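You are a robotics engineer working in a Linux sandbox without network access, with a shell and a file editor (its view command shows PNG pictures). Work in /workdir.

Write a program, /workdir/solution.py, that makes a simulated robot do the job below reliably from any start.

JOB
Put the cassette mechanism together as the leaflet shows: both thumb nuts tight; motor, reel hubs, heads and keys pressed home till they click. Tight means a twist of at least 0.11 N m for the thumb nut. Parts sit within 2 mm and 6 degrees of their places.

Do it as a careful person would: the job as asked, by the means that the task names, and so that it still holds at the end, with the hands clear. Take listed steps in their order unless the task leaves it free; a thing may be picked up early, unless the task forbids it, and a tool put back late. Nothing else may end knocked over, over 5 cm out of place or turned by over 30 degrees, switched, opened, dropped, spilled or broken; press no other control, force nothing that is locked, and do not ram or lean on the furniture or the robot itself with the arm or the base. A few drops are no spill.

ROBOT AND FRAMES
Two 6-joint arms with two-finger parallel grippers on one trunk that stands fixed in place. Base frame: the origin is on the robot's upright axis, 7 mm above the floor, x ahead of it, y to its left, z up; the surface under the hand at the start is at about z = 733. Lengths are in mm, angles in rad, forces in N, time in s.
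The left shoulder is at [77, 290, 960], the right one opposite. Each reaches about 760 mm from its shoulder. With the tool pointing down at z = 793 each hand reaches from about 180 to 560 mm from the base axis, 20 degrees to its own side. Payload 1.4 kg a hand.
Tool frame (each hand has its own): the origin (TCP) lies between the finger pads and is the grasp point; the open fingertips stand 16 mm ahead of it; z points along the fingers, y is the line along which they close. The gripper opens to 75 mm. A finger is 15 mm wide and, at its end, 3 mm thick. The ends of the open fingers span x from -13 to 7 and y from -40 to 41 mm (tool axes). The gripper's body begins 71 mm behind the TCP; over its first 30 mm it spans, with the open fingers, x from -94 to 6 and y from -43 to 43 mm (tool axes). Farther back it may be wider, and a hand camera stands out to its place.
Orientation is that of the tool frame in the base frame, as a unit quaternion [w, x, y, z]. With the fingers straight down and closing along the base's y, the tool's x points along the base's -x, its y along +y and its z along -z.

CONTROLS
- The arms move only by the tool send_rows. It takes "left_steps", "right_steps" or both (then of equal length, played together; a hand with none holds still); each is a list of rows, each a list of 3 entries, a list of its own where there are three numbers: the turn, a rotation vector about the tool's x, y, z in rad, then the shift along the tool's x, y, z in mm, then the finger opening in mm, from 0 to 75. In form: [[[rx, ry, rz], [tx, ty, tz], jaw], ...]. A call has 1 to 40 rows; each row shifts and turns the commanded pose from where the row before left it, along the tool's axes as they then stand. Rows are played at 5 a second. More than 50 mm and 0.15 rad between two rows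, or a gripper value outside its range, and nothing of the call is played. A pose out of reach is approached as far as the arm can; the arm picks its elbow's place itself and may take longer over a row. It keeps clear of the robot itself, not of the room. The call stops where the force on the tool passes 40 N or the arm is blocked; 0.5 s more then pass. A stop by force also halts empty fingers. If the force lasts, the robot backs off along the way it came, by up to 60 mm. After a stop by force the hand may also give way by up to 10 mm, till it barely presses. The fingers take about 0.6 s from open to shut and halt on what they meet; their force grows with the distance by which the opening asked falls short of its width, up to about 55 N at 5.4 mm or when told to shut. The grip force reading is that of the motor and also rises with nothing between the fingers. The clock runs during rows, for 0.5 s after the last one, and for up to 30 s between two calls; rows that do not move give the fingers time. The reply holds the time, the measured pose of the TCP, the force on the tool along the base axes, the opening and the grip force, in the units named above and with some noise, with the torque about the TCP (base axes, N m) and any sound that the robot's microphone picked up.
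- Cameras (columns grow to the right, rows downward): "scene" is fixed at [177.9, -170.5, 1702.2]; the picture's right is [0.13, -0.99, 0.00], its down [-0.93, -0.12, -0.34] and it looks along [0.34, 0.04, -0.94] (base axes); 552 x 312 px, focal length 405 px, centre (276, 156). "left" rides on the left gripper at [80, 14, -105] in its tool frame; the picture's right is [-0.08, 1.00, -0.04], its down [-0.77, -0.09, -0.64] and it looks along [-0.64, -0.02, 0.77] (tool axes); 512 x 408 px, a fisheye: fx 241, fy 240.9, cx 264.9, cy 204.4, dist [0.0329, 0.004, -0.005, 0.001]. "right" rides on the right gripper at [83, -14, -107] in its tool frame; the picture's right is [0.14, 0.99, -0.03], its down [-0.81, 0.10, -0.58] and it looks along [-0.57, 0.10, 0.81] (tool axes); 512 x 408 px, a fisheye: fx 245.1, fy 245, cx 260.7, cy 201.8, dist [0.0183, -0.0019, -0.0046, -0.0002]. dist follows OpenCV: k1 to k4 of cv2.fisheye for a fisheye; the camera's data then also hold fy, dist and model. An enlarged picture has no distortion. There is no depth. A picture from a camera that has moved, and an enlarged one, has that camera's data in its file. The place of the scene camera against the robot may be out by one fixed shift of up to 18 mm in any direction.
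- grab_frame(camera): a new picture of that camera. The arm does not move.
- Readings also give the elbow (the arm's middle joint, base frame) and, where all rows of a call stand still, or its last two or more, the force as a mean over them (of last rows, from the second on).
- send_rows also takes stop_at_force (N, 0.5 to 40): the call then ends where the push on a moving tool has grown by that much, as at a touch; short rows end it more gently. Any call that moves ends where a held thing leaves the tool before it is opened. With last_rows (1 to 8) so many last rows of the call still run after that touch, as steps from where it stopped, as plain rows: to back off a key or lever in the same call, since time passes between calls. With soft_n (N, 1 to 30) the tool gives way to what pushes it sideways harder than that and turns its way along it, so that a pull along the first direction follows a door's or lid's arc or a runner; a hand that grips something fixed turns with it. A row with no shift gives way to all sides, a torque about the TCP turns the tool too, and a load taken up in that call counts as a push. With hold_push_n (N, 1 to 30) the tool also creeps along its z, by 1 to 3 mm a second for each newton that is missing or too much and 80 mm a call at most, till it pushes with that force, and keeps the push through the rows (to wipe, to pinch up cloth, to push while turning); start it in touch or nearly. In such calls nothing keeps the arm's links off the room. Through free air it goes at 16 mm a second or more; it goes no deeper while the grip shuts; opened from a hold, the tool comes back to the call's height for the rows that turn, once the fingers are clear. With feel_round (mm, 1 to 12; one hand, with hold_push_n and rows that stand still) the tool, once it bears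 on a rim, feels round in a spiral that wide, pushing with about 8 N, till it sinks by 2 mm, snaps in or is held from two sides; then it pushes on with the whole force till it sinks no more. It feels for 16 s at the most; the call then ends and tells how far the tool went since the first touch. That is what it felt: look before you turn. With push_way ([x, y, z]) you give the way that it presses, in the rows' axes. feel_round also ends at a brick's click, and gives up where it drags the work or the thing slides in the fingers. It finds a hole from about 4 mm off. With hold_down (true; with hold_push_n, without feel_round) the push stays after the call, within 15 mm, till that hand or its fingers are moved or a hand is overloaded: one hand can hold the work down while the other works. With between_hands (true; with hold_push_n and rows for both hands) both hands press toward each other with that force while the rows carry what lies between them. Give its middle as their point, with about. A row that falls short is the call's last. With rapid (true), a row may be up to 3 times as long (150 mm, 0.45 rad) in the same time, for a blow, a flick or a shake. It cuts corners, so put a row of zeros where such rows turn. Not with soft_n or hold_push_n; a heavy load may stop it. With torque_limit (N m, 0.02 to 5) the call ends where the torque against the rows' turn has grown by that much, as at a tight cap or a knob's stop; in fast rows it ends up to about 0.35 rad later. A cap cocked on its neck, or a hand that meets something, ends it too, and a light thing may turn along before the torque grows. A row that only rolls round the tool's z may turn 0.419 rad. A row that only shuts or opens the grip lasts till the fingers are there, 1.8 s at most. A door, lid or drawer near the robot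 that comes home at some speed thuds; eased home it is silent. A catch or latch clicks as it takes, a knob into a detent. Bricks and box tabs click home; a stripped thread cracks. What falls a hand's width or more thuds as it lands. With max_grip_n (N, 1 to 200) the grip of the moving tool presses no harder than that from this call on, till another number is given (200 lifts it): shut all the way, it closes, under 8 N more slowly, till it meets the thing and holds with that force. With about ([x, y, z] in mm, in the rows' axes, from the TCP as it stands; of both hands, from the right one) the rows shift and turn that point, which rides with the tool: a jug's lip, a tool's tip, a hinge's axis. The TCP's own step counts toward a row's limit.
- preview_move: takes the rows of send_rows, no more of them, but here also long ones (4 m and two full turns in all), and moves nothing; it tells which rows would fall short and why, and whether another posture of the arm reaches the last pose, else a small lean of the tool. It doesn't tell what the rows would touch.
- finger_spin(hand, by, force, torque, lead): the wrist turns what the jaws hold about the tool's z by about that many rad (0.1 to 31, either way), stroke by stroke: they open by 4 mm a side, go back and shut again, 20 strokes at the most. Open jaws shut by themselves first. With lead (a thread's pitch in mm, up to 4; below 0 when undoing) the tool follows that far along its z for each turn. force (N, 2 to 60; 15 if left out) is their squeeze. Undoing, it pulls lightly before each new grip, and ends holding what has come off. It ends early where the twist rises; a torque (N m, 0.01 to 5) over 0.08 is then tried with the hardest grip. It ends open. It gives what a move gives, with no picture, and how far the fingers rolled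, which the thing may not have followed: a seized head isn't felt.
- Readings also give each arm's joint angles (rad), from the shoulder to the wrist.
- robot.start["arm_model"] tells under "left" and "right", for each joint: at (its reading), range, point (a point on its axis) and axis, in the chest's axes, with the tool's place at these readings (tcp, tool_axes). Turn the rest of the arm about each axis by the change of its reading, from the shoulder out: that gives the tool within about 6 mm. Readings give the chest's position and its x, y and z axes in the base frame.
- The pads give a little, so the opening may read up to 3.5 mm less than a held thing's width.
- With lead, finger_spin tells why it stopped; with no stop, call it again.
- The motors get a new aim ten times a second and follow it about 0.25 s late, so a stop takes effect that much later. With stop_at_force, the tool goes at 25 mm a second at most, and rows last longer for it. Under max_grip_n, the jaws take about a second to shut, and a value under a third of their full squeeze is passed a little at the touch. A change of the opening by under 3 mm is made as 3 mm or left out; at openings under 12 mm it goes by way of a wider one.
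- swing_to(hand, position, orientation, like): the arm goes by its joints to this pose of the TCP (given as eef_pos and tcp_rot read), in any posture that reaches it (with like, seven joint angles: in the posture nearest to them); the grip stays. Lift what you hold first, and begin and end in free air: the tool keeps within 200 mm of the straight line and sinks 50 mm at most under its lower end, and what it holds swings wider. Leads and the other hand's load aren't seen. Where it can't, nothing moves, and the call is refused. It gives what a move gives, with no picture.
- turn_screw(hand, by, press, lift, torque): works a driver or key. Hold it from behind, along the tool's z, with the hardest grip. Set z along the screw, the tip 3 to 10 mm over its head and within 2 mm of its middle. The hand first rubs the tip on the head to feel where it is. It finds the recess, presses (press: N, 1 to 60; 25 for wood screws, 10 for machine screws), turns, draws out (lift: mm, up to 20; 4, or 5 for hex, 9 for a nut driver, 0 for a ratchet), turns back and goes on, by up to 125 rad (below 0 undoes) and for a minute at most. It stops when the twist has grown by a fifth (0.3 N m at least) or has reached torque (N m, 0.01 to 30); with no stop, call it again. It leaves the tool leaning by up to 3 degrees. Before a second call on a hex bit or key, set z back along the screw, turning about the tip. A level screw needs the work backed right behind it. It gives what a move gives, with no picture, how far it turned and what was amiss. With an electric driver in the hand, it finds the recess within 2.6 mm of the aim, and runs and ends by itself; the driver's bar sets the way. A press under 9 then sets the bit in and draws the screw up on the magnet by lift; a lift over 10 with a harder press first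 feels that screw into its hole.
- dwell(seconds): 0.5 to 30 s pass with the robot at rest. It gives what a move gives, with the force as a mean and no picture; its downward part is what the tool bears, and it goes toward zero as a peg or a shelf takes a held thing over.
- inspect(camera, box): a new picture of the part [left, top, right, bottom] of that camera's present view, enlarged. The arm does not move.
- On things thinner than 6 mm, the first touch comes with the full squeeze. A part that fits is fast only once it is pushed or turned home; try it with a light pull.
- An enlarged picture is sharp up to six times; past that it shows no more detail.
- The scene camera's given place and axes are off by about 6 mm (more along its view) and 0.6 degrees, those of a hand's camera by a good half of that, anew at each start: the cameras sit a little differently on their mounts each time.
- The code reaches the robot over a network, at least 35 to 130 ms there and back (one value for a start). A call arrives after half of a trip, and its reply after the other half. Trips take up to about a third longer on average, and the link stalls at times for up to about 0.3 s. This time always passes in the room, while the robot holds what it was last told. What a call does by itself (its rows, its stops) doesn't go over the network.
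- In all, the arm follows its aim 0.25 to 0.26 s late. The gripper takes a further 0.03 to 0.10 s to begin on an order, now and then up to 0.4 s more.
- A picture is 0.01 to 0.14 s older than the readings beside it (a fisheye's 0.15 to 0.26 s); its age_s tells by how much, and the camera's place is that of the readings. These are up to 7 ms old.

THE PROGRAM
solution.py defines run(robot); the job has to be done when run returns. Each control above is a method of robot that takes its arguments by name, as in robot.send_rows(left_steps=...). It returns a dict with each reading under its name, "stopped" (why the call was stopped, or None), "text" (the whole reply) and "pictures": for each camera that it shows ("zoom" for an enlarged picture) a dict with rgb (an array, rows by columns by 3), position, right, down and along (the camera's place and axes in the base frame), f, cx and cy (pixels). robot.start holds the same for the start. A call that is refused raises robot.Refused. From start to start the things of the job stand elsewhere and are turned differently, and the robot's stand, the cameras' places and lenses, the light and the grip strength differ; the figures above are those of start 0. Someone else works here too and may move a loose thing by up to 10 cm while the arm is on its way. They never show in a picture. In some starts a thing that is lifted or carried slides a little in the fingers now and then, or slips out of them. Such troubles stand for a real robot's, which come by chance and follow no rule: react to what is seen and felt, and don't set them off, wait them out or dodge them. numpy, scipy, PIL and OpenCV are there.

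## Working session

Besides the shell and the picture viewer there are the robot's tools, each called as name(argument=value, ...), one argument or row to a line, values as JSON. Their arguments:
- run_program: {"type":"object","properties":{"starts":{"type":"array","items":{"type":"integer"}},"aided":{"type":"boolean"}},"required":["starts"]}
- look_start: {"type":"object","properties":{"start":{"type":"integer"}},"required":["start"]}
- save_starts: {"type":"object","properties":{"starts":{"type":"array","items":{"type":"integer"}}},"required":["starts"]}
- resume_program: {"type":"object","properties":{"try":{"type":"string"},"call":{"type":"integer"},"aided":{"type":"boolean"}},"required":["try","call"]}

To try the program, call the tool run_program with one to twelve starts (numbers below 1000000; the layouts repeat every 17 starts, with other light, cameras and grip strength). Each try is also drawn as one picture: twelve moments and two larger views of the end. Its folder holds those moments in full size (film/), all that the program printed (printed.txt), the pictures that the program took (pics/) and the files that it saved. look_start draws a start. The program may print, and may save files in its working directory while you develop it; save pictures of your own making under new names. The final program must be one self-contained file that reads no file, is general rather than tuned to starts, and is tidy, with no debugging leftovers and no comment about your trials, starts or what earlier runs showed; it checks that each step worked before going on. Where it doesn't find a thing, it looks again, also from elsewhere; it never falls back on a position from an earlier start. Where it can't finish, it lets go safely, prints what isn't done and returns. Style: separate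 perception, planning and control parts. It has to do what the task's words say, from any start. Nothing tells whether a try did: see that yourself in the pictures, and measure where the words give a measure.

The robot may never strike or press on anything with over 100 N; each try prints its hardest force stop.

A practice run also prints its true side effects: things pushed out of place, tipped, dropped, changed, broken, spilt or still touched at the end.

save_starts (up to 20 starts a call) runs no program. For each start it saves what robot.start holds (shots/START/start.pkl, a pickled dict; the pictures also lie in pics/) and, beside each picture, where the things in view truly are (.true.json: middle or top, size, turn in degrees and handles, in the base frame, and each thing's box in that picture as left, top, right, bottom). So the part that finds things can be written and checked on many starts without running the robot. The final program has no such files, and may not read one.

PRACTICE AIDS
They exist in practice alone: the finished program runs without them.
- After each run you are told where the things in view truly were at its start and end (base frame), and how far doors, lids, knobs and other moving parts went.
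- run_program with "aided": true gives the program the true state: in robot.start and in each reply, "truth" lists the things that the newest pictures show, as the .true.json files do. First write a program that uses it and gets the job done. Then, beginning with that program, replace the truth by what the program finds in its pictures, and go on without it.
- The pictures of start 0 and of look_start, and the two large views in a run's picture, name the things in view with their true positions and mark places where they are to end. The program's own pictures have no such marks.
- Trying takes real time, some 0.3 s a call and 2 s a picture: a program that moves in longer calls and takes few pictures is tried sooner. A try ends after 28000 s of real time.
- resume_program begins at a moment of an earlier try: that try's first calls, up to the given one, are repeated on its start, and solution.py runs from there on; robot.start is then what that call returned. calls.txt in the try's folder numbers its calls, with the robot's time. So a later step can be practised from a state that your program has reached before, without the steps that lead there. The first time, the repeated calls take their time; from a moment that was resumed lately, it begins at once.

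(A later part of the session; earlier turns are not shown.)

```bash
cd /workdir && cat src/s70*.py src/s80*.py
```

```text
# =====================================================================================
# CONTROL: one arm
# =====================================================================================


class Setback(Exception):
    """A step didn't go as planned; it may be tried again."""


class Unseen(Setback):
    """Something couldn't be made out in a picture."""


def read_tool(reply, hand):
    w, x, y, z = reply[f"{hand}_tcp_rot"]
    return pose(Rotation.from_quat([x, y, z, w]).as_matrix(), reply[f"{hand}_eef_pos"])


class Arm:
    """Drives an arm by its joints. They stick, slip and give, so moves are trimmed by how the last ones
    ended, and pushes go through their springs."""

    LAG = DEG * np.array([0.13, 0.42, 0.25, 0.15, 0.27, 0.23])  # how far friction keeps a joint behind
    TRAIL = 3.5  # and the tool, as it goes up or down
    STIFFNESS = np.array([80, 80, 80, 10, 10, 10.0])  # N m a radian

    def __init__(self, robot, hand, calibration):
        self.robot, self.hand, self.calibration = robot, hand, calibration
        self.opening, self.play, self.clicked = 75.0, np.zeros(6), False
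        self._read(robot.start)
        self.command = self.joints

    def _read(self, reply):
        self.read_tool = read_tool(reply, self.hand)
        self.joints = backward(self.hand, self.read_tool)
        self.width = reply[f"{self.hand}_gripper_width"]
        self.force = np.array(reply[f"{self.hand}_contact_force"])
        self.clicked |= any(sound in reply["text"] for sound in ("snap", "click"))

    @property
    def posture(self):
        return Posture(self.joints, self.play)

    @property
    def tool(self):
        return self.calibration.tool(self.hand, self.posture)

    @property
    def aim(self):
        """Where the command would have the tool."""
        return self.calibration.tool(self.hand, Posture(self.command, 0.0))

    def joints_for(self, tool):
        return self.calibration.motor_joints(self.hand, tool)

    def _rows(self, target):
        """Rows that take the command to these joints."""
        for count in itertools.count(1):
            frames = forward(self.hand, np.linspace(self.command, target, count + 1))
            steps = np.array([step_between(a, b) for a, b in zip(frames, frames[1:])])
            if np.linalg.norm(steps[:, :3], axis=1).max() < 0.145 and np.linalg.norm(steps[:, 3:], axis=1).max() < 45:
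                self.play = np.clip(self.play + (target - self.command) / (self.LAG + 0.1 * DEG), -1, 1)
                self.command = target
                return [[step[:3].tolist(), step[3:].tolist(), float(self.opening)] for step in steps]

    def follow(self, postures, **options):
        """Command these joints one after the other."""
        rows = [row for posture in postures for row in self._rows(posture)]
        for k in range(0, len(rows), 40):
            reply = self.robot.send_rows(**{f"{self.hand}_steps": rows[k:k + 40]}, **options)
            self._read(reply)
            if reply["stopped"] or "out of reach" in reply["text"]:
                self.command = self.joints
                raise Setback(f"the {self.hand} arm was stopped: {reply['stopped'] or 'out of reach'}")

    def go(self, postures):
        """Follow the postures and come to rest."""
        self.follow([*postures, postures[-1]])

    def turn_against(self, postures, torque):
        """Follow the postures till the twist on the tool has grown by that much (N m); tell whether it has."""
        try:
            self.follow([*postures, postures[-1]], torque_limit=torque)
        except Setback as stop:
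            if "torque grew" not in str(stop):
                raise
            return True
        return False

    def line(self, start, end, pace=3.0):
        """Commands that lead straight from one tool frame to another."""
        step = step_between(start, end)
        shares = np.linspace(0, 1, 2 + int(np.linalg.norm(step[3:]) / pace))[1:]
        return self.joints_for(np.array([nudge(start, share * step) for share in shares]))

    def descend(self, tool, height):
        """Go up to a height over a frame and come straight down to it.
        On the way the first joint comes from one side, which takes up its play."""
        top = shift(0, 0, height + self.TRAIL) @ tool
        down = self.line(top, shift(0, 0, -self.TRAIL) @ tool)
        down[:3, 0] += DEG * np.array([0.55, 0.35, 0.15])
        self.go([*self.line(self.aim, top, 20), self.joints_for(top), *down])

    def trim(self, tool, share):
        """Take a share of how far the tool is off a frame to be an error of all commands."""
        off = self.joints_for(self.tool) - self.joints_for(tool)
        self.command = self.command + share * off

    def sink(self, depth):
        self.go(self.line(self.aim, shift(0, 0, -depth) @ self.aim))

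    def rise(self, height):
        self.go(self.line(self.aim, shift(0, 0, height + self.TRAIL) @ self.tool, 6))

    def relax(self):
        """Stop pressing on whatever the tool touches."""
        self.go([(self.command + self.joints) / 2, self.joints])

    def pushing(self, point, force):
        """The change of command that presses on a point with a force (N)."""
        to_read = self.read_tool @ inv(self.tool)
        torques = to_read[:3, :3] @ force / 1000 @ jacobian(self.hand, self.joints, apply(to_read, point))[3:]
        return torques * (1 / self.STIFFNESS + self.calibration.errors[self.hand][1]) + self.LAG * np.tanh(
            torques / (self.STIFFNESS * self.LAG))

    def set_fingers(self, opening):
        self.opening = min(opening, 75.0)
        self.follow([self.command] * 2)


# =====================================================================================
# CONTROL: moving about the bench and looking round
# =====================================================================================


def raised_posture(hand, place, yaw):
    side = SIDES[hand]
    return backward(hand, pose(rot(side * yaw * EZ) @ rot(-0.45 * EY) @ TOOL_DOWN, np.multiply(place, (1, side, 1))))


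class Station:
    """The two arms with their cameras at the bench. One arm works at a time, while the other waits aside."""

    OVERVIEW = {hand: raised_posture(hand, (330, 330, 1040), -0.35) for hand in SIDES}
    ASIDE = {hand: raised_posture(hand, (290, 450, 1040), 0.3) for hand in SIDES}

    def __init__(self, robot):
        start = robot.start
        self.calibration = Calibration({hand: inv(read_tool(start, hand)) @ camera_frame(start["pictures"][hand])
                                        for hand in SIDES})
        self.arms = {hand: Arm(robot, hand, self.calibration) for hand in SIDES}
        self.cameras = {hand: Camera(robot, arm) for hand, arm in self.arms.items()}
        self.at_work = set(SIDES)
        self.bench = self.lookouts = None

    def room(self, without=None):
        return Room(self.bench, self.calibration, without)

    def travel(self, hand, goal, held=None):
        """Go to a posture by a clear route."""
        for other in self.at_work - {hand}:
            self.step_aside(other)
        self.at_work.add(hand)
        self._go(hand, goal, held)

    def step_aside(self, hand):
        self._go(hand, self.ASIDE[hand])
        self.at_work.discard(hand)

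    def _go(self, hand, goal, held=None):
        arm = self.arms[hand]
        load = apply(inv(arm.tool) @ held.frame, held.kind.plain.corners[::3]) if held else ()
        route = self.room(held).route(hand, arm.joints, goal, arm.opening, load)
        if route is None:
            raise Setback(f"the {hand} arm has no clear way")
        arm.go(route + [goal])

    def set_bench(self, behind=None, leaflet=None):
        """Take the bench to be where the calibration has it; an unseen leaflet is taken to stand close behind."""
        self.bench = Bench(self.calibration.chassis, self.calibration.scale, leaflet)
        if leaflet is None:
            self.bench.leaflet = Fit(leaflet_frame(self.bench, behind), 0, 0, 0, None, 1.55)
        room = self.room()
        self.lookouts = {hand: Lookouts(hand, room) for hand in SIDES}

    def get_bearings(self):
        """Find the board, and learn the errors of both arms by looking at the chassis from many sides."""
        for hand, arm in self.arms.items():
            arm.go([self.OVERVIEW[hand]])
        self.calibration.chassis = find_board([camera.whole() for camera in self.cameras.values()])
        for hand, arm in self.arms.items():
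            arm.go([self.ASIDE[hand]])
        self.at_work.clear()
        self.set_bench(behind=70)
        for hand in sorted(SIDES, key=lambda hand: np.linalg.norm(ARM_BASE[hand] - self.bench.frame[:3, 3])):
            self._calibrate(hand)

    def _calibrate(self, hand):
        arm, calibration = self.arms[hand], self.calibration
        visited, sightings, fingers = [], 0, 0
        while sightings < 9 or fingers < 2:
            if len(visited) > 18:
                raise Setback(f"the {hand} camera can't make out the chassis and its own fingers")
            middle, lookouts = apply(calibration.chassis, CHASSIS_MIDDLE), self.lookouts[hand]
            costs = lookouts.costs(middle, (330, 260, 180)[sightings % 3], (0.75, 0.6)[sightings % 2])
            if visited:
                costs -= 2.5 * np.linalg.norm(lookouts.joints[:, None] - visited, axis=2).min(1)
            visited.append(lookouts.joints[costs.argmin()])
            arm.opening = 75 - 20 * (fingers == 1)
            self.travel(hand, visited[-1])
            if fingers < 2:
                fingers += self._sight_fingers(hand)
            view = self.cameras[hand].view(middle, 135 if sightings else 190)
            seen = find_chassis(view, self.bench.chassis.scaled(calibration.scale / self.bench.scale), calibration.chassis)
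            if seen.support > 0.55 and seen.count > 120:
                calibration.add(hand, arm.posture, inv(view.frame) @ seen.frame)
                sightings += 1
                if sightings in (1, 3, 9):
                    calibration.solve()
                    self.set_bench(behind=115)

    def _sight_fingers(self, hand):
        arm = self.arms[hand]
        view = self.cameras[hand].view(apply(arm.tool, (0, 0, 0)), 25 + 0.6 * arm.width)
        seen = find_fingers(view, arm.tool, arm.width)
        if seen.support > 0.6:
            doubt = np.linalg.inv(seen.information) + np.linalg.inv(stiffness(0.002, 0.15))
            self.calibration.finger_fits.append(
                (hand, inv(view.frame) @ seen.frame, np.linalg.cholesky(np.linalg.inv(doubt)).T))
        return seen.support > 0.6

    def views_of(self, point, radius, distance, normal=EZ):
        """Views of a point of a surface from one lookout after another, each from a new side."""
        eyes = []
        while True:
            options = []
            for hand in SIDES:
                lookouts = self.lookouts[hand]
                costs = lookouts.costs(point, distance, 0.65, normal) + 1.5 * (hand not in self.at_work)
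                costs += 0.4 * np.abs(lookouts.joints - self.arms[hand].joints).max(1)
                for eye in eyes:
                    costs += 6 * np.exp(8 * (unit(lookouts.cameras[:, :3, 3] - point) @ unit(eye - point) - 1))
                options.append((costs.min(), hand, costs.argmin()))
            _, hand, best = min(options)
            self.arms[hand].opening = 75
            self.travel(hand, self.lookouts[hand].joints[best])
            view = self.cameras[hand].view(point, radius)
            eyes.append(view.eye)
            yield view

    def read_leaflet(self):
        """Find the leaflet, and read from it in which order the keys go."""
        views, guess = [], leaflet_frame(self.bench, 170)
        for view in itertools.islice(self.views_of(apply(guess, (0, 150, 0)), 330, 480, guess[:3, 2]), 8):
            views = views[-1:] + [view]
            leaflet = find_leaflet(views, self.bench)
            if leaflet.support > 0.55 and leaflet.count > 200:
                break
        else:
            raise Setback("the leaflet wasn't found")
        self.set_bench(leaflet=leaflet)
        drawing = apply(leaflet.frame, leaflet.scale * Model(top_view_solids()).middle)
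        orders = []
        for view in itertools.islice(self.views_of(drawing, 75, 280, leaflet.frame[:3, 2]), 8):
            order = read_key_order(view, leaflet)
            if order and order in orders:
                return order
            orders.append(order)
        raise Setback("the order of the keys couldn't be read from the leaflet")

    def missing(self, names):
        """Which of the parts named aren't known for sure."""
        return Counter(names) - Counter(part.kind.name for part in self.bench.parts if part.sure)

    def search(self, names, looks, near=None):
        """Look over the bench, first near a point, till all the parts named are known or the looks are spent."""
        bench = self.bench
        grid = np.stack(np.meshgrid(np.arange(-540, 541, 24), np.arange(-264, 313, 24), [BOARD_TOP]), -1).reshape(-1, 3)
        cells = apply(bench.frame, bench.scale * (grid + np.r_[BOARD_MIDDLE, 0]))
        on_leaflet = apply(inv(bench.leaflet.frame), cells)
        cells = cells[bench.on_table(cells) & (cells[:, 0] > np.where(np.abs(cells[:, 1]) < 440, 150, 70))
                      & ((np.abs(on_leaflet[:, 0]) > LEAFLET_SIZE[0] / 2) | (on_leaflet[:, 2] > 0))]
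        chance = np.exp(-np.maximum(bench.beyond_board(cells) - 50, 0) / 25)
        if near is not None:
            chance *= 0.02 + np.exp(-(np.linalg.norm(cells - near, axis=1) / 110) ** 2)
        covers, tried = {}, []
        for hand, lookouts in self.lookouts.items():
            distance, slope, off = lookouts.sight(cells)
            covers[hand] = ((distance < 350) & (off < 0.47)) * np.clip((slope - 0.5) / 0.25, 0, 1).astype(np.float32)
        for look in range(looks):
            if not self.missing(names):
                return
            gains = {hand: covers[hand] @ chance * (1 if hand in self.at_work else 0.6) for hand in SIDES}
            hand = max(gains, key=lambda hand: gains[hand].max())
            camera, lookouts, best = self.cameras[hand], self.lookouts[hand], gains[hand].argmax()
            self.arms[hand].opening = 75
            self.travel(hand, lookouts.joints[best])
            view = camera.view(apply(camera.frame, 100 * Lookouts.BEST_SIGHT), 62)
            spots = unexplained_spots(view, bench)
            likely = (bench.beyond_board(spots) < 70 + 8 * look) & bench.on_table(spots)
            if near is None and look < 10:
                likely &= ~bench.on_chassis(spots)
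            for spot in spots[likely & view.shows_well(spots)][:20]:
                if self.missing(names) and sum(np.linalg.norm(spot - other) < 12 for other in tried) < 2 + look // 5:
                    tried.append(spot)
                    self._identify(camera, view, spot)
            chance *= 1 - 0.92 * covers[hand][best] * view.shows_well(cells)
            covers[hand][np.linalg.norm(lookouts.cameras[:, :3, 3] - view.eye, axis=1) < 70] *= 0.6

    def _identify(self, camera, view, spot):
        """Look closely at a spot of a wide view, and note the part that lies there."""
        bench = self.bench
        there = [part for part in bench.parts if part.kind.plain.hides(
            apply(inv(part.frame), view.eye), apply(inv(part.frame), [2 * spot - view.eye]), 2)[0]]
        if any(part.sure for part in there):
            return
        bench.parts = [part for part in bench.parts if part not in there]
        for large in (True, False):
            found = recognise(view if large else camera.view(spot, 42), bench, spot,
                              [kind for kind in bench.kinds.values() if kind.large == large])
            if found and all(np.linalg.norm(found.middle - other.middle) > 10 for other in bench.parts if other.sure):
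                there.append(found)
                if found.likeness > 0.7:
                    break
        bench.parts += sorted(there, key=lambda part: part.likeness)[-1:]

    def look_again(self, part):
        """Look closely at where a part should lie, and note what lies there in its stead; that may be None."""
        bench, found = self.bench, []
        bench.parts.remove(part)
        kinds = [kind for kind in bench.kinds.values() if kind.large == part.kind.large]
        for view in itertools.islice(self.views_of(part.middle, part.kind.model.radius + 25, 200), 3):
            found += filter(None, [recognise(view, bench, part.middle, kinds)])
            if found and found[-1].likeness > 0.62:
                break
        best = max(found, key=lambda part: part.likeness, default=None)
        bench.parts += [best] if best else []
        return best

    def check(self, part):
        """Look from a few sides how far a part stands proud of its place; if it isn't seen there, it counts as loose."""
        bench, radius = self.bench, part.kind.model.radius + 20
        self.refind_chassis()
        place = pose(part.frame[:3, :3], apply(bench.frame, part.seat.place))
        for view in itertools.islice(self.views_of(part.middle, radius, 200), 4):
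            seen = refind_lying(view.among(bench.things(part, sure=True), part.middle, radius), part.kind, place)
            proud = standing(view, part.kind, seen.frame, place, 4)
            if seen.support > 0.5 and proud is not None:
                return proud
        part.seat, part.fast = None, False
        part.doubt()
        raise Setback(f"the {part.kind.name} isn't in its seat")

    def refind_chassis(self):
        """Look whether the board has slid."""
        bench = self.bench
        middle = apply(bench.frame, CHASSIS_MIDDLE)
        for view in itertools.islice(self.views_of(middle, 135, 260), 3):
            view.screens += [(part.kind.plain, part.frame, 1.0) for part in bench.parts if part.seat]
            seen = find_chassis(view, bench.chassis, bench.frame)
            if seen.support > 0.55 and seen.count > 100:
                return bench.slide(seen.frame, 1)

    def withdraw(self):
        """Take both hands clear of the work."""
        for hand in sorted(self.at_work):
            with contextlib.suppress(Setback):
                self.step_aside(hand)
```

```bash
cd /workdir && cat src/s85*.py src/s90*.py
```

```text
# =====================================================================================
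# CONTROL: handling a part
# =====================================================================================


class Handling:
    """One hand's work on one part: taking it, and setting it down, putting it in its seat or making it fast."""

    # Where to aim after taps that missed a seat: toward the camera and across, in parts of the seat's slack.
    AIMS = 0.8 * np.array([(0, 0), (0, 0), (-1, 0), (1, 0), (-2, 0), (2, 0), (0, 1), (0, -1), (0, 0)])
    NUT_TORQUE = 0.19  # N m; well over the twist that is asked for, as the reading is coarse

    def __init__(self, station, part, carry):
        self.station, self.bench, self.part, self.carry = station, station.bench, part, carry
        self.arm, self.camera = station.arms[carry.hand], station.cameras[carry.hand]
        self.grasp, self.taken_at, self.goal = carry.grasp, None, None
        self.chassis = self.bench.frame  # as this hand's camera last saw it

    # ---- looking

    def _close_view(self):
        part, radius = self.part, self.part.kind.model.radius + 9
        things = [(model, shift(0, 0, -2.5) @ frame) for model, frame in self.bench.things(part, sure=True)]
        return self.camera.view(part.middle, radius).among(things, part.middle, radius)

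    def _see_lying(self):
        view = self._close_view()
        seen = refind_lying(view, self.part.kind, self.part.frame)
        if seen.support < 0.5:
            raise Unseen(f"the {self.part.kind.name} isn't where it was")
        self.part.frame = seen.frame
        return view

    def _see_held(self):
        part, tool = self.part, self.arm.tool
        if not -4 < self.arm.width - self.carry.width < 2.5:
            raise Setback(f"the {part.kind.name} isn't in the fingers as it should be")
        part.frame = tool @ inv(self.grasp)
        view = self._close_view()
        seen = refind_held(view, part.kind, part.frame, tool)
        if seen.support < 0.45:
            raise Unseen(f"the {part.kind.name} can't be made out in the fingers")
        part.frame, self.grasp = seen.frame, inv(seen.frame) @ tool
        return view

    def _see_seat(self, close, place):
        """Where the part of a close view is, in the frame of its place on the chassis."""
        part = self.part
        views = [close, self.camera.view(apply(self.camera.frame, 100 * Lookouts.BEST_SIGHT) + 0.4 * (part.middle - close.eye), 100)]
        fitted = [(other.kind.plain, self.chassis @ inv(self.bench.frame) @ other.frame, 1.0)
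                  for other in self.bench.parts if other.seat and other is not part]
        for view in views:
            view.screens = view.screens[:2] + fitted + [(part.kind.plain, part.frame, 1.0)]
        seen = refind_chassis(*views, self.bench.chassis, self.chassis)
        if seen.support < 0.45:
            raise Unseen("the chassis can't be made out")
        self.chassis = seen.frame
        return inv(self.chassis @ place) @ part.frame

    def _see_in_touch(self, place):
        """Where the held part is, in the frame of its place, while a load bends the arm off its readings."""
        off, unloaded = shift(EZ) @ self._reckon(place), self.chassis
        with contextlib.suppress(Unseen):
            off = self._see_seat(self._see_held(), place)
        self.chassis = unloaded
        return off

    def _reckon(self, place):
        """Where the held part is, in the frame of its place, going by the arm's readings."""
        return inv(self.chassis @ place) @ self.arm.tool @ inv(self.grasp)

    # ---- taking and letting go

    def _come_down(self, tool, held=None):
        arm, self.goal = self.arm, tool
        self.station.travel(arm.hand, arm.joints_for(shift(0, 0, 18) @ tool), held)
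        arm.descend(tool, 15)
        arm.trim(tool, 0.8)

    def _headroom(self):
        """How far over the grasp the fingers are clear of the part."""
        part = self.part
        return apply(part.frame, part.kind.plain.corners)[:, 2].max() + 10 - fingertip_height(part.frame @ self.grasp, self.carry.opening)

    def _miss(self):
        """How far the tool is off the grasp, along its axes."""
        return step_between(self.part.frame @ self.grasp, self.arm.tool)[3:]

    def hover(self):
        """Go over the part and look at it; tell how far it is from where it was thought to be."""
        self.arm.opening = self.carry.opening
        tool = self.part.frame @ self.grasp
        self._come_down(shift(0, 0, self._headroom()) @ tool)
        self._see_lying()
        return np.linalg.norm((self.part.frame @ self.grasp - tool)[:3, 3])

    def straddle(self):
        """Bring the open fingers down round the part."""
        arm, part = self.arm, self.part
        for attempt in range(8):
            leeway = np.array([1, 1.8, 1]) * (1 + 0.15 * attempt)
            arm.descend(part.frame @ self.grasp, self._headroom())
            arm.trim(part.frame @ self.grasp, 0.5)
            if np.linalg.norm(self._miss() / leeway) < 1.5:
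                self._see_lying()
                if np.linalg.norm(self._miss() / leeway) < 1:
                    return
        raise Setback(f"the fingers didn't get round the {part.kind.name}")

    def grip(self):
        arm = self.arm
        self.taken_at, arm.clicked = arm.tool, False
        arm.set_fingers(0)
        self.grasp = inv(self.part.frame) @ arm.tool @ shift(-self._miss() * EY)

    def lift(self):
        self.arm.rise(self._headroom())
        self._see_held()

    def set_down(self, tool):
        """Lower the part to the surface under a frame of the tool, and let it go there."""
        arm, part = self.arm, self.part
        floor = self.station.room(part).under(part.kind, tool @ inv(self.grasp))

        def height(tool):
            return min(part.kind.foot(tool @ inv(self.grasp)), fingertip_height(tool, arm.width)) - floor

        self._come_down(shift(0, 0, 6 - height(tool)) @ tool, part)
        arm.sink(height(arm.tool) + 4)
        self.let_go()

    def set_aside(self):
        """Set the part down on the bare board, the same way up as it lay; if there is no room, where it lay."""
        part = self.part
        part.frame = self.arm.tool @ inv(self.grasp)
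        tool = plan_setting_aside(self.station.room(part), self.arm.hand, part.kind, self.taken_at @ inv(self.grasp),
                                  self.grasp, self.carry.width)
        self.set_down(self.taken_at if tool is None else tool)

    def let_go(self):
        """Open the fingers and rise; a part that isn't in its seat is taken to come to rest on what lies below."""
        arm, part = self.arm, self.part
        arm.relax()
        part.frame = arm.tool @ inv(self.grasp)
        if part.seat:
            place = self._nearest_place()
            part.frame = self.chassis @ shift(0, 0, max(self._reckon(place)[2, 3], 0)) @ place
        else:
            down = max(part.kind.rests, key=lambda down: -part.frame[2, :3] @ down)
            frame = turn(swing(part.frame[:3, :3] @ down, -EZ), part.middle) @ part.frame
            part.frame = shift(0, 0, self.station.room(part).under(part.kind, frame) - part.kind.foot(frame)) @ frame
            part.doubt()
        arm.set_fingers(max(self.carry.width, arm.width + 2) + TIGHT_GAP)
        try:
            arm.rise(30)
        except Setback:  # the call ends early if a finger has brushed the part
            arm.rise(20)

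    def break_off(self, on_the_spot):
        """Get the hand free after a setback; a loose part that it holds is set aside, or down on the spot."""
        arm = self.arm
        if arm.opening:
            arm.rise(30)
        elif self.part.seat or arm.width < 1.5:
            self.let_go()
        elif on_the_spot:
            self.set_down(arm.tool)
        else:
            arm.relax()
            arm.rise(30)
            self.set_aside()

    # ---- seating

    def _best_place(self, seat):
        """The part's frame on the chassis, turned the way that suits the hand."""
        places = shift(seat.place) @ self.part.kind.twins
        room = self.station.room(self.part)
        costs = np.min([room.pose_costs(self.arm.hand, shift(0, 0, proud) @ self.bench.frame @ places @ self.grasp,
                                        self.carry.width) + 2 * proud for proud in range(5)], 0)
        if not np.isfinite(costs.min()):
            raise Setback(f"the {self.part.kind.name} can't be fitted as it is held")
        return places[costs.argmin()]

    def _nearest_place(self):
        """The part's frame on the chassis, turned most nearly as the part is."""
        part = self.part
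        return min(shift(part.seat.place) @ part.kind.twins, key=lambda twin: np.abs(self.chassis @ twin - part.frame)[:3, :3].max())

    def insert(self, seat):
        """Put the held part in its seat, press it home if it clicks, and let it go."""
        height = self._enter(seat, self._best_place(seat))
        self.part.seat = seat
        if seat.hold == "click":
            self.press(26)
        else:
            self.arm.rise(-2 * self.arm.TRAIL - height - 2 * (seat.hold == "loose"))
        self.let_go()

    def _enter(self, seat, place):
        """Tap the part on its seat till it slips in; tell how far it then has to go."""
        arm, taps = self.arm, 0
        self._come_down(self.chassis @ shift(0, 0, seat.depth + 7) @ place @ self.grasp, self.part)
        self._see_seat(self._see_held(), place)
        sight = rot(heading(apply(inv(self.chassis), self.camera.frame[:3, 3]) - seat.place) * EZ)
        for attempt in range(36):
            aimed = shift(sight[:, :2] @ self.AIMS[taps] * seat.slack) @ place
            tool = self.chassis @ shift(0, 0, seat.depth + 1.2) @ aimed @ self.grasp
            arm.descend(tool, 10)
            arm.trim(tool, 0.5)
            leeway = seat.slack * (0.55 + 0.02 * attempt)
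            if aside(self.part.kind, self._reckon(aimed)) > leeway:
                continue
            if (taps or seat.slack < 1.3) and aside(self.part.kind, self._see_seat(self._see_held(), aimed)) > 1.2 * leeway:
                continue
            height = self._tap(seat, place)
            if height is not None:
                return height
            taps += 1
            if taps == len(self.AIMS):
                break
        raise Setback(f"the {self.part.kind.name} didn't find its seat")

    def _tap(self, seat, place):
        """Bear down on the seat; tell how far the part has yet to go, or None if it didn't slip in.
        A leaning tool is lowered only just to the touch, or it would skid."""
        arm, kind, clicks = self.arm, self.part.kind, seat.hold == "click"
        beyond = np.interp(angle_between(arm.tool[:3, 2], -EZ) / DEG, (20, 45), (5.8, 1.2))
        arm.sink(max(self._reckon(place)[2, 3] - seat.depth, 0) + beyond)
        if self._reckon(place)[2, 3] > seat.depth - 4:
            self.wiggle(2 if kind.large else 5, 0.2)
        for may_press in (clicks, False):
            if arm.clicked:
                return 0.0
            off = self._see_in_touch(place)
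            if aside(kind, off) < 4.5 and off[2, 3] < seat.depth - (1.5 if clicks else 3.5):
                return off[2, 3]
            if not may_press or aside(kind, off) > 2.8:
                return None
            self.wiggle(10, 0.3)
            self.press(18)

    def wiggle(self, force, slant):
        """Press down and a little to all sides in turn, so that the part slides down its lead-in."""
        arm = self.arm
        point, rest = (arm.tool @ inv(self.grasp))[:3, 3], arm.joints
        round_about = [(slant * np.cos(angle), slant * np.sin(angle), -1) for angle in np.arange(6) * np.pi / 3]
        arm.go([rest + arm.pushing(point, force * np.array(way)) for way in [-0.7 * EZ, -EZ, *round_about, -EZ, -0.4 * EZ]])

    def press(self, most):
        """Press the held part down, harder and harder, till it clicks or the most force (N) is reached."""
        arm, force = self.arm, 2
        point, rest = (arm.tool @ inv(self.grasp))[:3, 3], arm.joints
        while not arm.clicked and force < most and np.linalg.norm(arm.force) < 33:
            force += 4
            arm.follow([rest + arm.pushing(point, share * force * -EZ) for share in (0.9, 1)])
        self.part.fast |= arm.clicked
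        arm.follow([rest + arm.pushing(point, force / 2 * -EZ), arm.joints])

    def tighten(self, stroke):
        """Turn the straddled nut stroke by stroke, till it has stood against the torque twice running."""
        arm, part = self.arm, self.part
        axis, start, stands = part.frame[:3, 3], part.frame @ self.grasp, 0
        lowest = start[2, 3] - np.clip((apply(inv(self.chassis), axis) - part.seat.place)[2] - 1, 0, 4)

        def arc(first, last, pace, push=0.0):
            angles = np.linspace(first, last, 2 + int(abs(last - first) / pace))[1:]
            return arm.joints_for(np.array([shift(0, 0, -push) @ turn(-angle * EZ, axis) @ start for angle in angles]))

        for count in range(int(10 * 2 * np.pi / stroke)):
            arm.set_fingers(0)
            postures = arc(0, min(stroke, 1), 0.07) if stands else arc(0, stroke, 0.14, arm.TRAIL + 2 if count < 3 else 1.5)
            stands = stands + 1 if arm.turn_against(postures, self.NUT_TORQUE) else 0
            turned = -rotvec(arm.tool @ inv(start))[2]
            arm.relax()
            arm.set_fingers(self.carry.opening)
            part.fast = stands == 2
            if part.fast:
                break
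            start[2, 3] = max(start[2, 3] - NUT_PITCH * turned / (2 * np.pi), lowest)
            arm.go(arc(turned, 0, 0.14))
            arm.trim(start, 0.3)
            for _ in range(4):
                if np.linalg.norm(step_between(start, arm.tool)[3:] / (2, 3, 2)) < 1:
                    break
                arm.descend(start, 5)
                arm.trim(start, 0.5)
        arm.rise(30)

    def check(self):
        """Look how far the part, now let go, stands proud of its place; None if it isn't seen in its seat."""
        part, place, proud = self.part, self._nearest_place(), None
        with contextlib.suppress(Setback):
            view = self._see_lying()
            self._see_seat(view, place)
            self.bench.slide(self.chassis, 0.3)
            proud = standing(view, part.kind, part.frame, self.chassis @ place, 3)
        part.frame = self.bench.frame @ place
        return proud


# =====================================================================================
# THE JOB
# =====================================================================================


class Step:
    """The work of getting a part into one seat and making it fast there."""

    def __init__(self, station, seat):
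        self.station, self.bench, self.seat = station, station.bench, seat
        self.handling, self.fetched = None, False
        self.searches = self.fastenings = self.mishaps = 0

    @property
    def seated(self):
        return next((part for part in self.bench.parts if part.seat is self.seat), None)

    def complete(self):
        """Work on till the part is seen to be home, trying again after setbacks."""
        for _ in range(24):
            try:
                if not self.seated:
                    self._carry(self._locate())
                elif self._is_home(self.seated):
                    return
                else:
                    self._fasten(self.seated)
            except Setback as setback:
                print(f"{self.seat.kind}: {setback}; trying again")
                self._recover()
        raise Setback(f"the {self.seat.kind} couldn't be fitted")

    def _locate(self):
        """A loose part for the seat that is known for sure."""
        station, name, near = self.station, self.seat.kind, None
        for _ in range(8):
            known = [part for part in self.bench.parts if part.kind.name == name]
            part = max((part for part in known if not part.seat), key=lambda part: part.likeness, default=None)
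            if part is None:
                self.searches += 1
                station.search([name] * (len(known) + 1), 20 * (self.searches < 6), near)
            elif part.likeness > 0.7:
                return part
            else:
                near, part = part.middle, station.look_again(part)
                if part and part.kind.name == name and part.sure:
                    return part
        raise Setback(f"no {name} was found")

    def _plan(self, part):
        carry = plan_carry(self.station.room(part), part, self.seat, may_fetch=not self.fetched)
        if carry is None:
            part.doubt()
            raise Setback(f"the {seat.kind} can't be reached")
        return carry

    def _carry(self, part):
        """Take a loose part to its seat, or to a stop on its way."""
        carry = self._plan(part)
        handling = self.handling = Handling(self.station, part, carry)
        if handling.hover() < 5:
            handling.straddle()
            handling.grip()
            handling.lift()
            if carry.release is None:
                return handling.insert(self.seat)
            handling.set_down(carry.release)
            self.fetched = True
        self.handling = None

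    def _fasten(self, part):
        """Take hold of the part in its seat, and turn it tight or press it home."""
        hold = self.seat.hold
        carry, stroke = plan_turning(self.station.room(part), part.kind, part.frame) if hold == "thread" else (self._plan(part), 0)
        if carry is None:
            raise Setback(f"the {part.kind.name} can't be turned")
        handling = self.handling = Handling(self.station, part, carry)
        handling.hover()
        handling.straddle()
        if hold == "thread":
            handling.tighten(stroke)
        else:
            handling.grip()
            handling.wiggle(6, 0.2)
            if hold == "click":
                handling.press(34)
            handling.let_go()
        self.fastenings += 1

    def _is_home(self, part):
        """Whether the part is seen to be all the way down, and has clicked or is tight where it should."""
        proud, self.handling = self.handling and self.handling.check(), None
        if proud is None:
            proud = self.station.check(part)
        if part.fast:
            return proud < 2.5 + self.fastenings
        if self.seat.hold == "loose":
            return proud < 1.6 + 0.3 * self.fastenings
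        return self.seat.hold == "click" and self.fastenings > 1 and proud < 1.2

    def _recover(self):
        """Get the hand free after a setback; after a few, look whether the board has slid."""
        handling, self.handling = self.handling, None
        if handling:
            self.mishaps += 1
            self.bench.mishaps.append((handling.arm.hand, handling.goal))
            for attempt in range(5):
                with contextlib.suppress(Setback):
                    handling.break_off(on_the_spot=attempt > 2)
                    if self.mishaps % 3 == 0:
                        self.station.refind_chassis()
                    break
            if not handling.part.seat:
                handling.part.doubt()


def run(robot):
    station, left = Station(robot), None
    try:
        station.get_bearings()
        left = seats(station.read_leaflet(), station.bench.scale)
        station.search([seat.kind for seat in left], 16)
        while left:
            Step(station, left[0]).complete()
            print(f"{left.pop(0).kind}: fitted")
    except (Setback, robot.Refused) as trouble:
        print(f"Stopped: {trouble}. Not done: {', '.join(seat.kind for seat in left) if left else 'all parts'}.")
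    station.withdraw()
```

```bash
cd /workdir && cat src/s45*.py src/s50*.py
```

```text
# =====================================================================================
# PERCEPTION: where the hands truly are
# =====================================================================================

# What the motors tell of an arm: its joints, and the side (-1..1) of its play that each lies on.
Posture = namedtuple("Posture", "joints play")
Sighting = namedtuple("Sighting", "hand posture seen")  # seen: the chassis, at unit scale, from the camera


def gravity_torques(hand, joints):
    """Rough torques (N m) of the arm's own weight on its joints."""
    frames = link_frames(hand, joints)
    pivots = [ARM_BASE[hand]] + [frame[..., :3, 3] for frame in frames[:5]]
    middles = [(a + b) / 2 for a, b in zip(pivots, pivots[1:])] + [(frames[5] @ (-40, 0, -105, 1))[..., :3]]
    weights = 0.00981 * np.array([0, 1.5, 1.0, 0.45, 0.4, 0.7])
    torques = []
    for k, axis in enumerate(JOINT_AXES):
        lever = sum(w * (middle - pivots[k]) for w, middle in zip(weights[k:], middles[k:]))
        torques.append(lever[..., 0] * frames[k][..., 1, axis] - lever[..., 1] * frames[k][..., 0, axis])
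    return np.stack(torques, -1)


def base_alignment():
    """The step of an arm's base that best makes up for joint offsets and sag over the workspace."""
    by_base, by_joints = [], []
    for place in itertools.product((210, 370), (-130, 130), (-160, -40)):
        tool = pose(TOOL_DOWN, ARM_BASE["left"] + place)
        joints = backward("left", tool)
        moves = jacobian("left", joints, tool[:3, 3])[3:]
        by_base.append(np.c_[np.cross(np.eye(3), place).T, np.eye(3)])
        by_joints.append(np.c_[moves, moves * gravity_torques("left", joints)])
    return -np.linalg.pinv(np.vstack(by_base)) @ np.vstack(by_joints)


class Calibration:
    """The arms' errors, the cameras' seats, and the chassis' place and scale, from sightings of it."""

    # Rows: joint offsets, sag for each N m, play (degrees); steps of the camera and the base (degrees, mm).
    UNITS = np.array([[DEG] * 6] * 3 + [[DEG] * 3 + [1] * 3] * 2)
    USUAL = UNITS * [[0] * 6, [0, 0.06, 0.04, 0.5, 1.1, 0], [-0.12, -0.03, 0, -0.01, -0.03, -0.05], [0] * 6, [0] * 6]
    SPREAD = UNITS * [[1, 0.7, 0.7, 2.5, 2.5, 3.5], [1e-3, 0.05, 0.08, 0.4, 0.4, 0.1],
                      [0.04, 0.02, 0.02, 0.02, 0.02, 0.02], [0.25] * 3 + [4] * 3, [0.4] * 3 + [2.5] * 3]

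    def __init__(self, mounts):
        self.given_mounts = mounts
        self.errors = {hand: self.USUAL.copy() for hand in SIDES}
        self.alignment = base_alignment()
        self.chassis, self.scale = np.eye(4), 0.96
        self.sightings = []
        self.finger_fits = []  # (hand, the tool from the camera, root of the information)

    def mount(self, hand):
        """The camera's frame in the tool's."""
        return nudge(self.given_mounts[hand], self.errors[hand][3])

    def _base(self, hand):
        step = self.alignment @ self.errors[hand][:2].ravel() + self.errors[hand][4]
        return shift(step[3:]) @ turn(step[:3], ARM_BASE[hand])

    def _true_joints(self, hand, posture):
        offsets, sag, play = self.errors[hand][:3]
        return posture.joints + offsets + sag * gravity_torques(hand, posture.joints) + play * posture.play

    def tool(self, hand, posture):
        return self._base(hand) @ forward(hand, self._true_joints(hand, posture))

    def motor_joints(self, hand, tools, play=0.0):
        """What the motors read when the tool truly is at these frames."""
        wanted = joints = backward(hand, inv(self._base(hand)) @ tools)
        for _ in range(2):
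            joints = joints + wanted - self._true_joints(hand, Posture(joints, play))
        return joints

    def add(self, hand, posture, seen):
        self.sightings.append(Sighting(hand, posture, pose(seen[:3, :3], seen[:3, 3] / self.scale)))

    def solve(self):
        stacks = {}
        for hand in SIDES:
            own = [s for s in self.sightings if s.hand == hand]
            if own:
                stacks[hand] = (Posture(*np.swapaxes([s.posture for s in own], 0, 1)), np.array([s.seen for s in own]))

        def misfit(x):
            self.chassis, self.scale = pose(rot(x[3] * DEG * EZ), x[:3]), x[4] / 100
            self.errors = dict(zip(SIDES, self.USUAL + self.SPREAD * x[5:].reshape(2, 5, 6)))
            terms = [x[5:], [(self.scale - 0.96) / 0.05], 1e-3 * (x - start)[:4]]
            for hand, (postures, seen) in stacks.items():
                seen = seen.copy()
                seen[:, :3, 3] *= self.scale
                off = shift(-CHASSIS_MIDDLE) @ inv(self.chassis) @ self.tool(hand, postures) @ self.mount(hand)
                off = off @ seen @ shift(CHASSIS_MIDDLE)
                doubt = 0.3 + np.linalg.norm(seen[:, :3, 3], axis=1, keepdims=True) / 1000
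                scaled = np.c_[rotvec(off) / 0.007 / doubt, off[:, :3, 3] / doubt].ravel()
                terms.append(scaled / (1 + (scaled / 3) ** 2) ** 0.3)
            for hand, seen, root in self.finger_fits:
                terms.append(root @ step_between(seen, inv(self.mount(hand))))
            return np.concatenate(terms)

        start = np.r_[self.chassis[:3, 3], heading(self.chassis[:3, 0]) / DEG, self.scale * 100,
                      np.ravel([(self.errors[hand] - self.USUAL) / self.SPREAD for hand in SIDES])]
        misfit(least_squares(misfit, start, method="lm", ftol=1e-4, x_scale=1.0).x)


# =====================================================================================
# PERCEPTION: taking pictures; finding the fingers, the board and the chassis
# =====================================================================================


def camera_frame(picture):
    left, _, right = np.linalg.svd(np.c_[picture["right"], picture["down"], picture["along"]])
    return pose(left @ right, picture["position"])


def fisheye_pixels(lens, points):
    """Where points in the camera's frame lie in its plain picture."""
    x, y, z = np.moveaxis(points, -1, 0)
    aside = np.hypot(x, y) + 1e-9
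    angle = np.arctan2(aside, z)
    spread = angle * np.polyval(np.r_[lens["dist"][::-1], 1], np.minimum(angle, 1.5) ** 2) / aside
    return np.stack([lens["cx"] + lens["f"] * spread * x, lens["cy"] + lens["fy"] * spread * y], -1)


class Camera:
    """A hand's camera."""

    def __init__(self, robot, arm):
        self.robot, self.arm = robot, arm
        self.lens = robot.start["pictures"][arm.hand]

    @property
    def frame(self):
        return self.arm.tool @ self.arm.calibration.mount(self.arm.hand)

    def whole(self):
        return self.robot.grab_frame(camera=self.arm.hand)["pictures"][self.arm.hand]

    def view(self, point, radius):
        """An enlarged view of what lies within radius of a point."""
        frame = self.frame
        local = apply(inv(frame), point)
        size = np.array(self.lens["rgb"].shape[1::-1])
        half = np.clip(self.lens["f"] * np.arctan(radius / np.linalg.norm(local)), size[0] / 12, 150)
        middle = np.clip(fisheye_pixels(self.lens, local), half + (40, 0), size - half - (40, 0))
        box = [int(edge) for edge in np.r_[middle - half, middle + half]]
        view = View(self.robot.inspect(camera=self.arm.hand, box=box)["pictures"]["zoom"], frame)
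        view.screens = [(finger_model(self.arm.width), self.arm.tool, 0.8), (palm_model(self.arm.width), self.arm.tool, 0)]
        return view


def find_fingers(view, tool, opening):
    """Fit the fingers as their own camera sees them."""
    view.screens = []
    model = finger_model(opening)
    edges = EdgeMap(view, apply(tool, model.middle), 0.9, level=False)
    guesses = edges.best(model, [shift(view.frame[:3, 2] * depth) @ tool for depth in np.arange(-12, 13, 3)], 16, 3)
    return max((fit([view], model, guess, stiffness(0.006, 6), anchor=tool) for _, guess in guesses),
               key=lambda result: result.support)


def find_board(pictures):
    """The chassis' frame, roughly, from where the green board lies in fisheye pictures."""
    cell, level = 5.0, 745.0
    steps = np.arange(-750, 750, cell)
    points = np.stack(np.broadcast_arrays(450 + steps, steps[:, None], level), -1)
    total, count = np.zeros((2,) + points.shape[:2], np.float32)
    for picture in pictures:
        local = apply(inv(camera_frame(picture)), points)
        colours = cv2.remap(picture["rgb"].astype(np.float32), fisheye_pixels(picture, local).astype(np.float32), None,
                            cv2.INTER_LINEAR)
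        seen = (colours.sum(2) > 90) & (local[..., 2] > 50)
        green = np.log((colours[..., 1] + 10) / (colours[..., 0] + 10))
        total += np.clip(green - np.median(green[seen]), 0, 0.25) * seen
        count += seen
    green, found = total / np.maximum(count, 1), []
    for degrees in range(-75, 76, 2):
        warp = cv2.getRotationMatrix2D((len(steps) / 2,) * 2, degrees, 1)
        turned = cv2.warpAffine(green, warp, green.shape)
        board, around, chassis = (cv2.boxFilter(turned, -1, (int(a / cell) | 1, int(b / cell) | 1), normalize=False)
                                  for a, b in ((290, 695), (370, 775), (135, 185)))
        _, score, _, where = cv2.minMaxLoc(2 * board - around - 2 * chassis)
        middle = points[0, 0] + np.r_[cv2.invertAffineTransform(warp) @ (*where, 1) * cell, -BOARD_TOP]
        found.append((score, pose(rot((degrees - 90) * DEG * EZ), middle) @ shift(-CHASSIS_MIDDLE)))
    return max(found, key=lambda pair: pair[0])[1]


def find_chassis(view, model, guess):
    """Fit the chassis near a guess; failing that, search widely around it."""
    reaches = (15, 10, 7, 5, 3, 2, 2)
    result = fit([view], model, guess, stiffness(0.03, 10), reaches)
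    if result.support > 0.6:
        return result
    edges = EdgeMap(view, apply(guess, model.middle), 3)
    guesses = [guess @ turn(degrees * DEG * EZ, model.middle) @ shift(0, 0, rise)
               for degrees in range(-15, 16, 3) for rise in range(-30, 31, 15)]
    return max([result] + [fit([view], model, frame, stiffness(0.06, 15), reaches)
                           for _, frame in edges.best(model, guesses, 30, 4)], key=lambda result: result.support)


def refind_chassis(close, wide, model, guess):
    """Fit the chassis, a few mm from a guess, in a close and a wide view from one place.
    Edges right before the lens are left out, as they are too round there."""
    model = model.keeping(np.linalg.norm(apply(guess, model.points) - wide.eye, axis=1) > 65)
    prior, results = stiffness(0.01, 3), []
    for way in (0 * EZ, EZ, -EZ, EY, -EY, EX, -EX):
        rough = fit([wide], model, guess @ shift(3 * way), prior, (14, 10, 7, 5, 3), guess)
        results.append(fit([close, wide], model, rough.frame, prior, (5, 3, 2, 2), guess))
        if results[-1].support > 0.62:
            break
    return max(results, key=lambda result: result.support)


def leaflet_frame(bench, behind, aside=0.0, yaw=0.0):
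    """The leaflet's frame if it stands so far behind the chassis."""
    return bench.frame @ shift(20 + aside, behind, TABLE_TOP * bench.scale) @ turn(yaw * EZ) @ turn(LEAFLET_LEAN * EX)


def find_leaflet(views, bench):
    """Fit the leaflet's place and size; it stands on the table behind the board."""
    model = Model(leaflet_solids(), 3)
    prior = stiffness((0.002, 0.002, 0.1), (20, 20, 0.5), leaflet_frame(bench, 165))
    fits = []
    for view, aside in itertools.product(views, (-90, 0, 90)):
        edges = EdgeMap(view, apply(leaflet_frame(bench, 165, aside), model.middle), 4.5)
        guesses = [leaflet_frame(bench, behind, aside, yaw * DEG) for behind in (140, 190) for yaw in range(-24, 25, 4)]
        for size in (0.88, 0.92, 0.96, 1.0, 1.04):
            frame = edges.best(model.scaled(size), guesses, 13, 1)[0][1]
            result = fit(views, model.scaled(size), frame, prior, (10, 8, 6, 4, 3, 3), resize=True)
            fits.append(result._replace(scale=size * result.scale))
    return max(fits, key=lambda result: result.count)


def read_key_order(view, leaflet):
    """The keys from left to right by their colours in the leaflet's last drawing; None if it isn't clear."""
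    model = Model(top_view_solids()).scaled(leaflet.scale)
    _, guess = EdgeMap(view, apply(leaflet.frame, model.middle), 1.2).place(model, leaflet.frame, 16)
    drawing = fit([view], model, guess, stiffness(0.03, 15), (10, 7, 5, 3, 2))
    rim = np.array([(x, y) for x in (-3.5, -2, 2, 3.5) for y in (-3, 3)])
    pixels = view.project(apply(drawing.frame, leaflet.scale * np.insert(np.array(DRAWN_KEYS)[:, None] + rim, 2, 0, 2)))
    if drawing.support < 0.4 or not view.shows(pixels).all():
        return None
    colours = np.log(np.median(cv2.remap(view.rgb, pixels.astype(np.float32), None, cv2.INTER_LINEAR), 1) + 10.0)
    redness = colours[:, 0] - colours[:, 1]
    green, *plain, red = np.argsort(redness)
    grey, white = sorted(plain, key=lambda k: colours[k].sum())
    if min(redness[red] - redness[grey], redness[grey] - redness[green], (colours[white] - colours[grey]).mean()) < 0.1:
        return None
    return [{red: "record key", green: "play key", grey: "wind key", white: "stop key"}[k] for k in range(4)]
```

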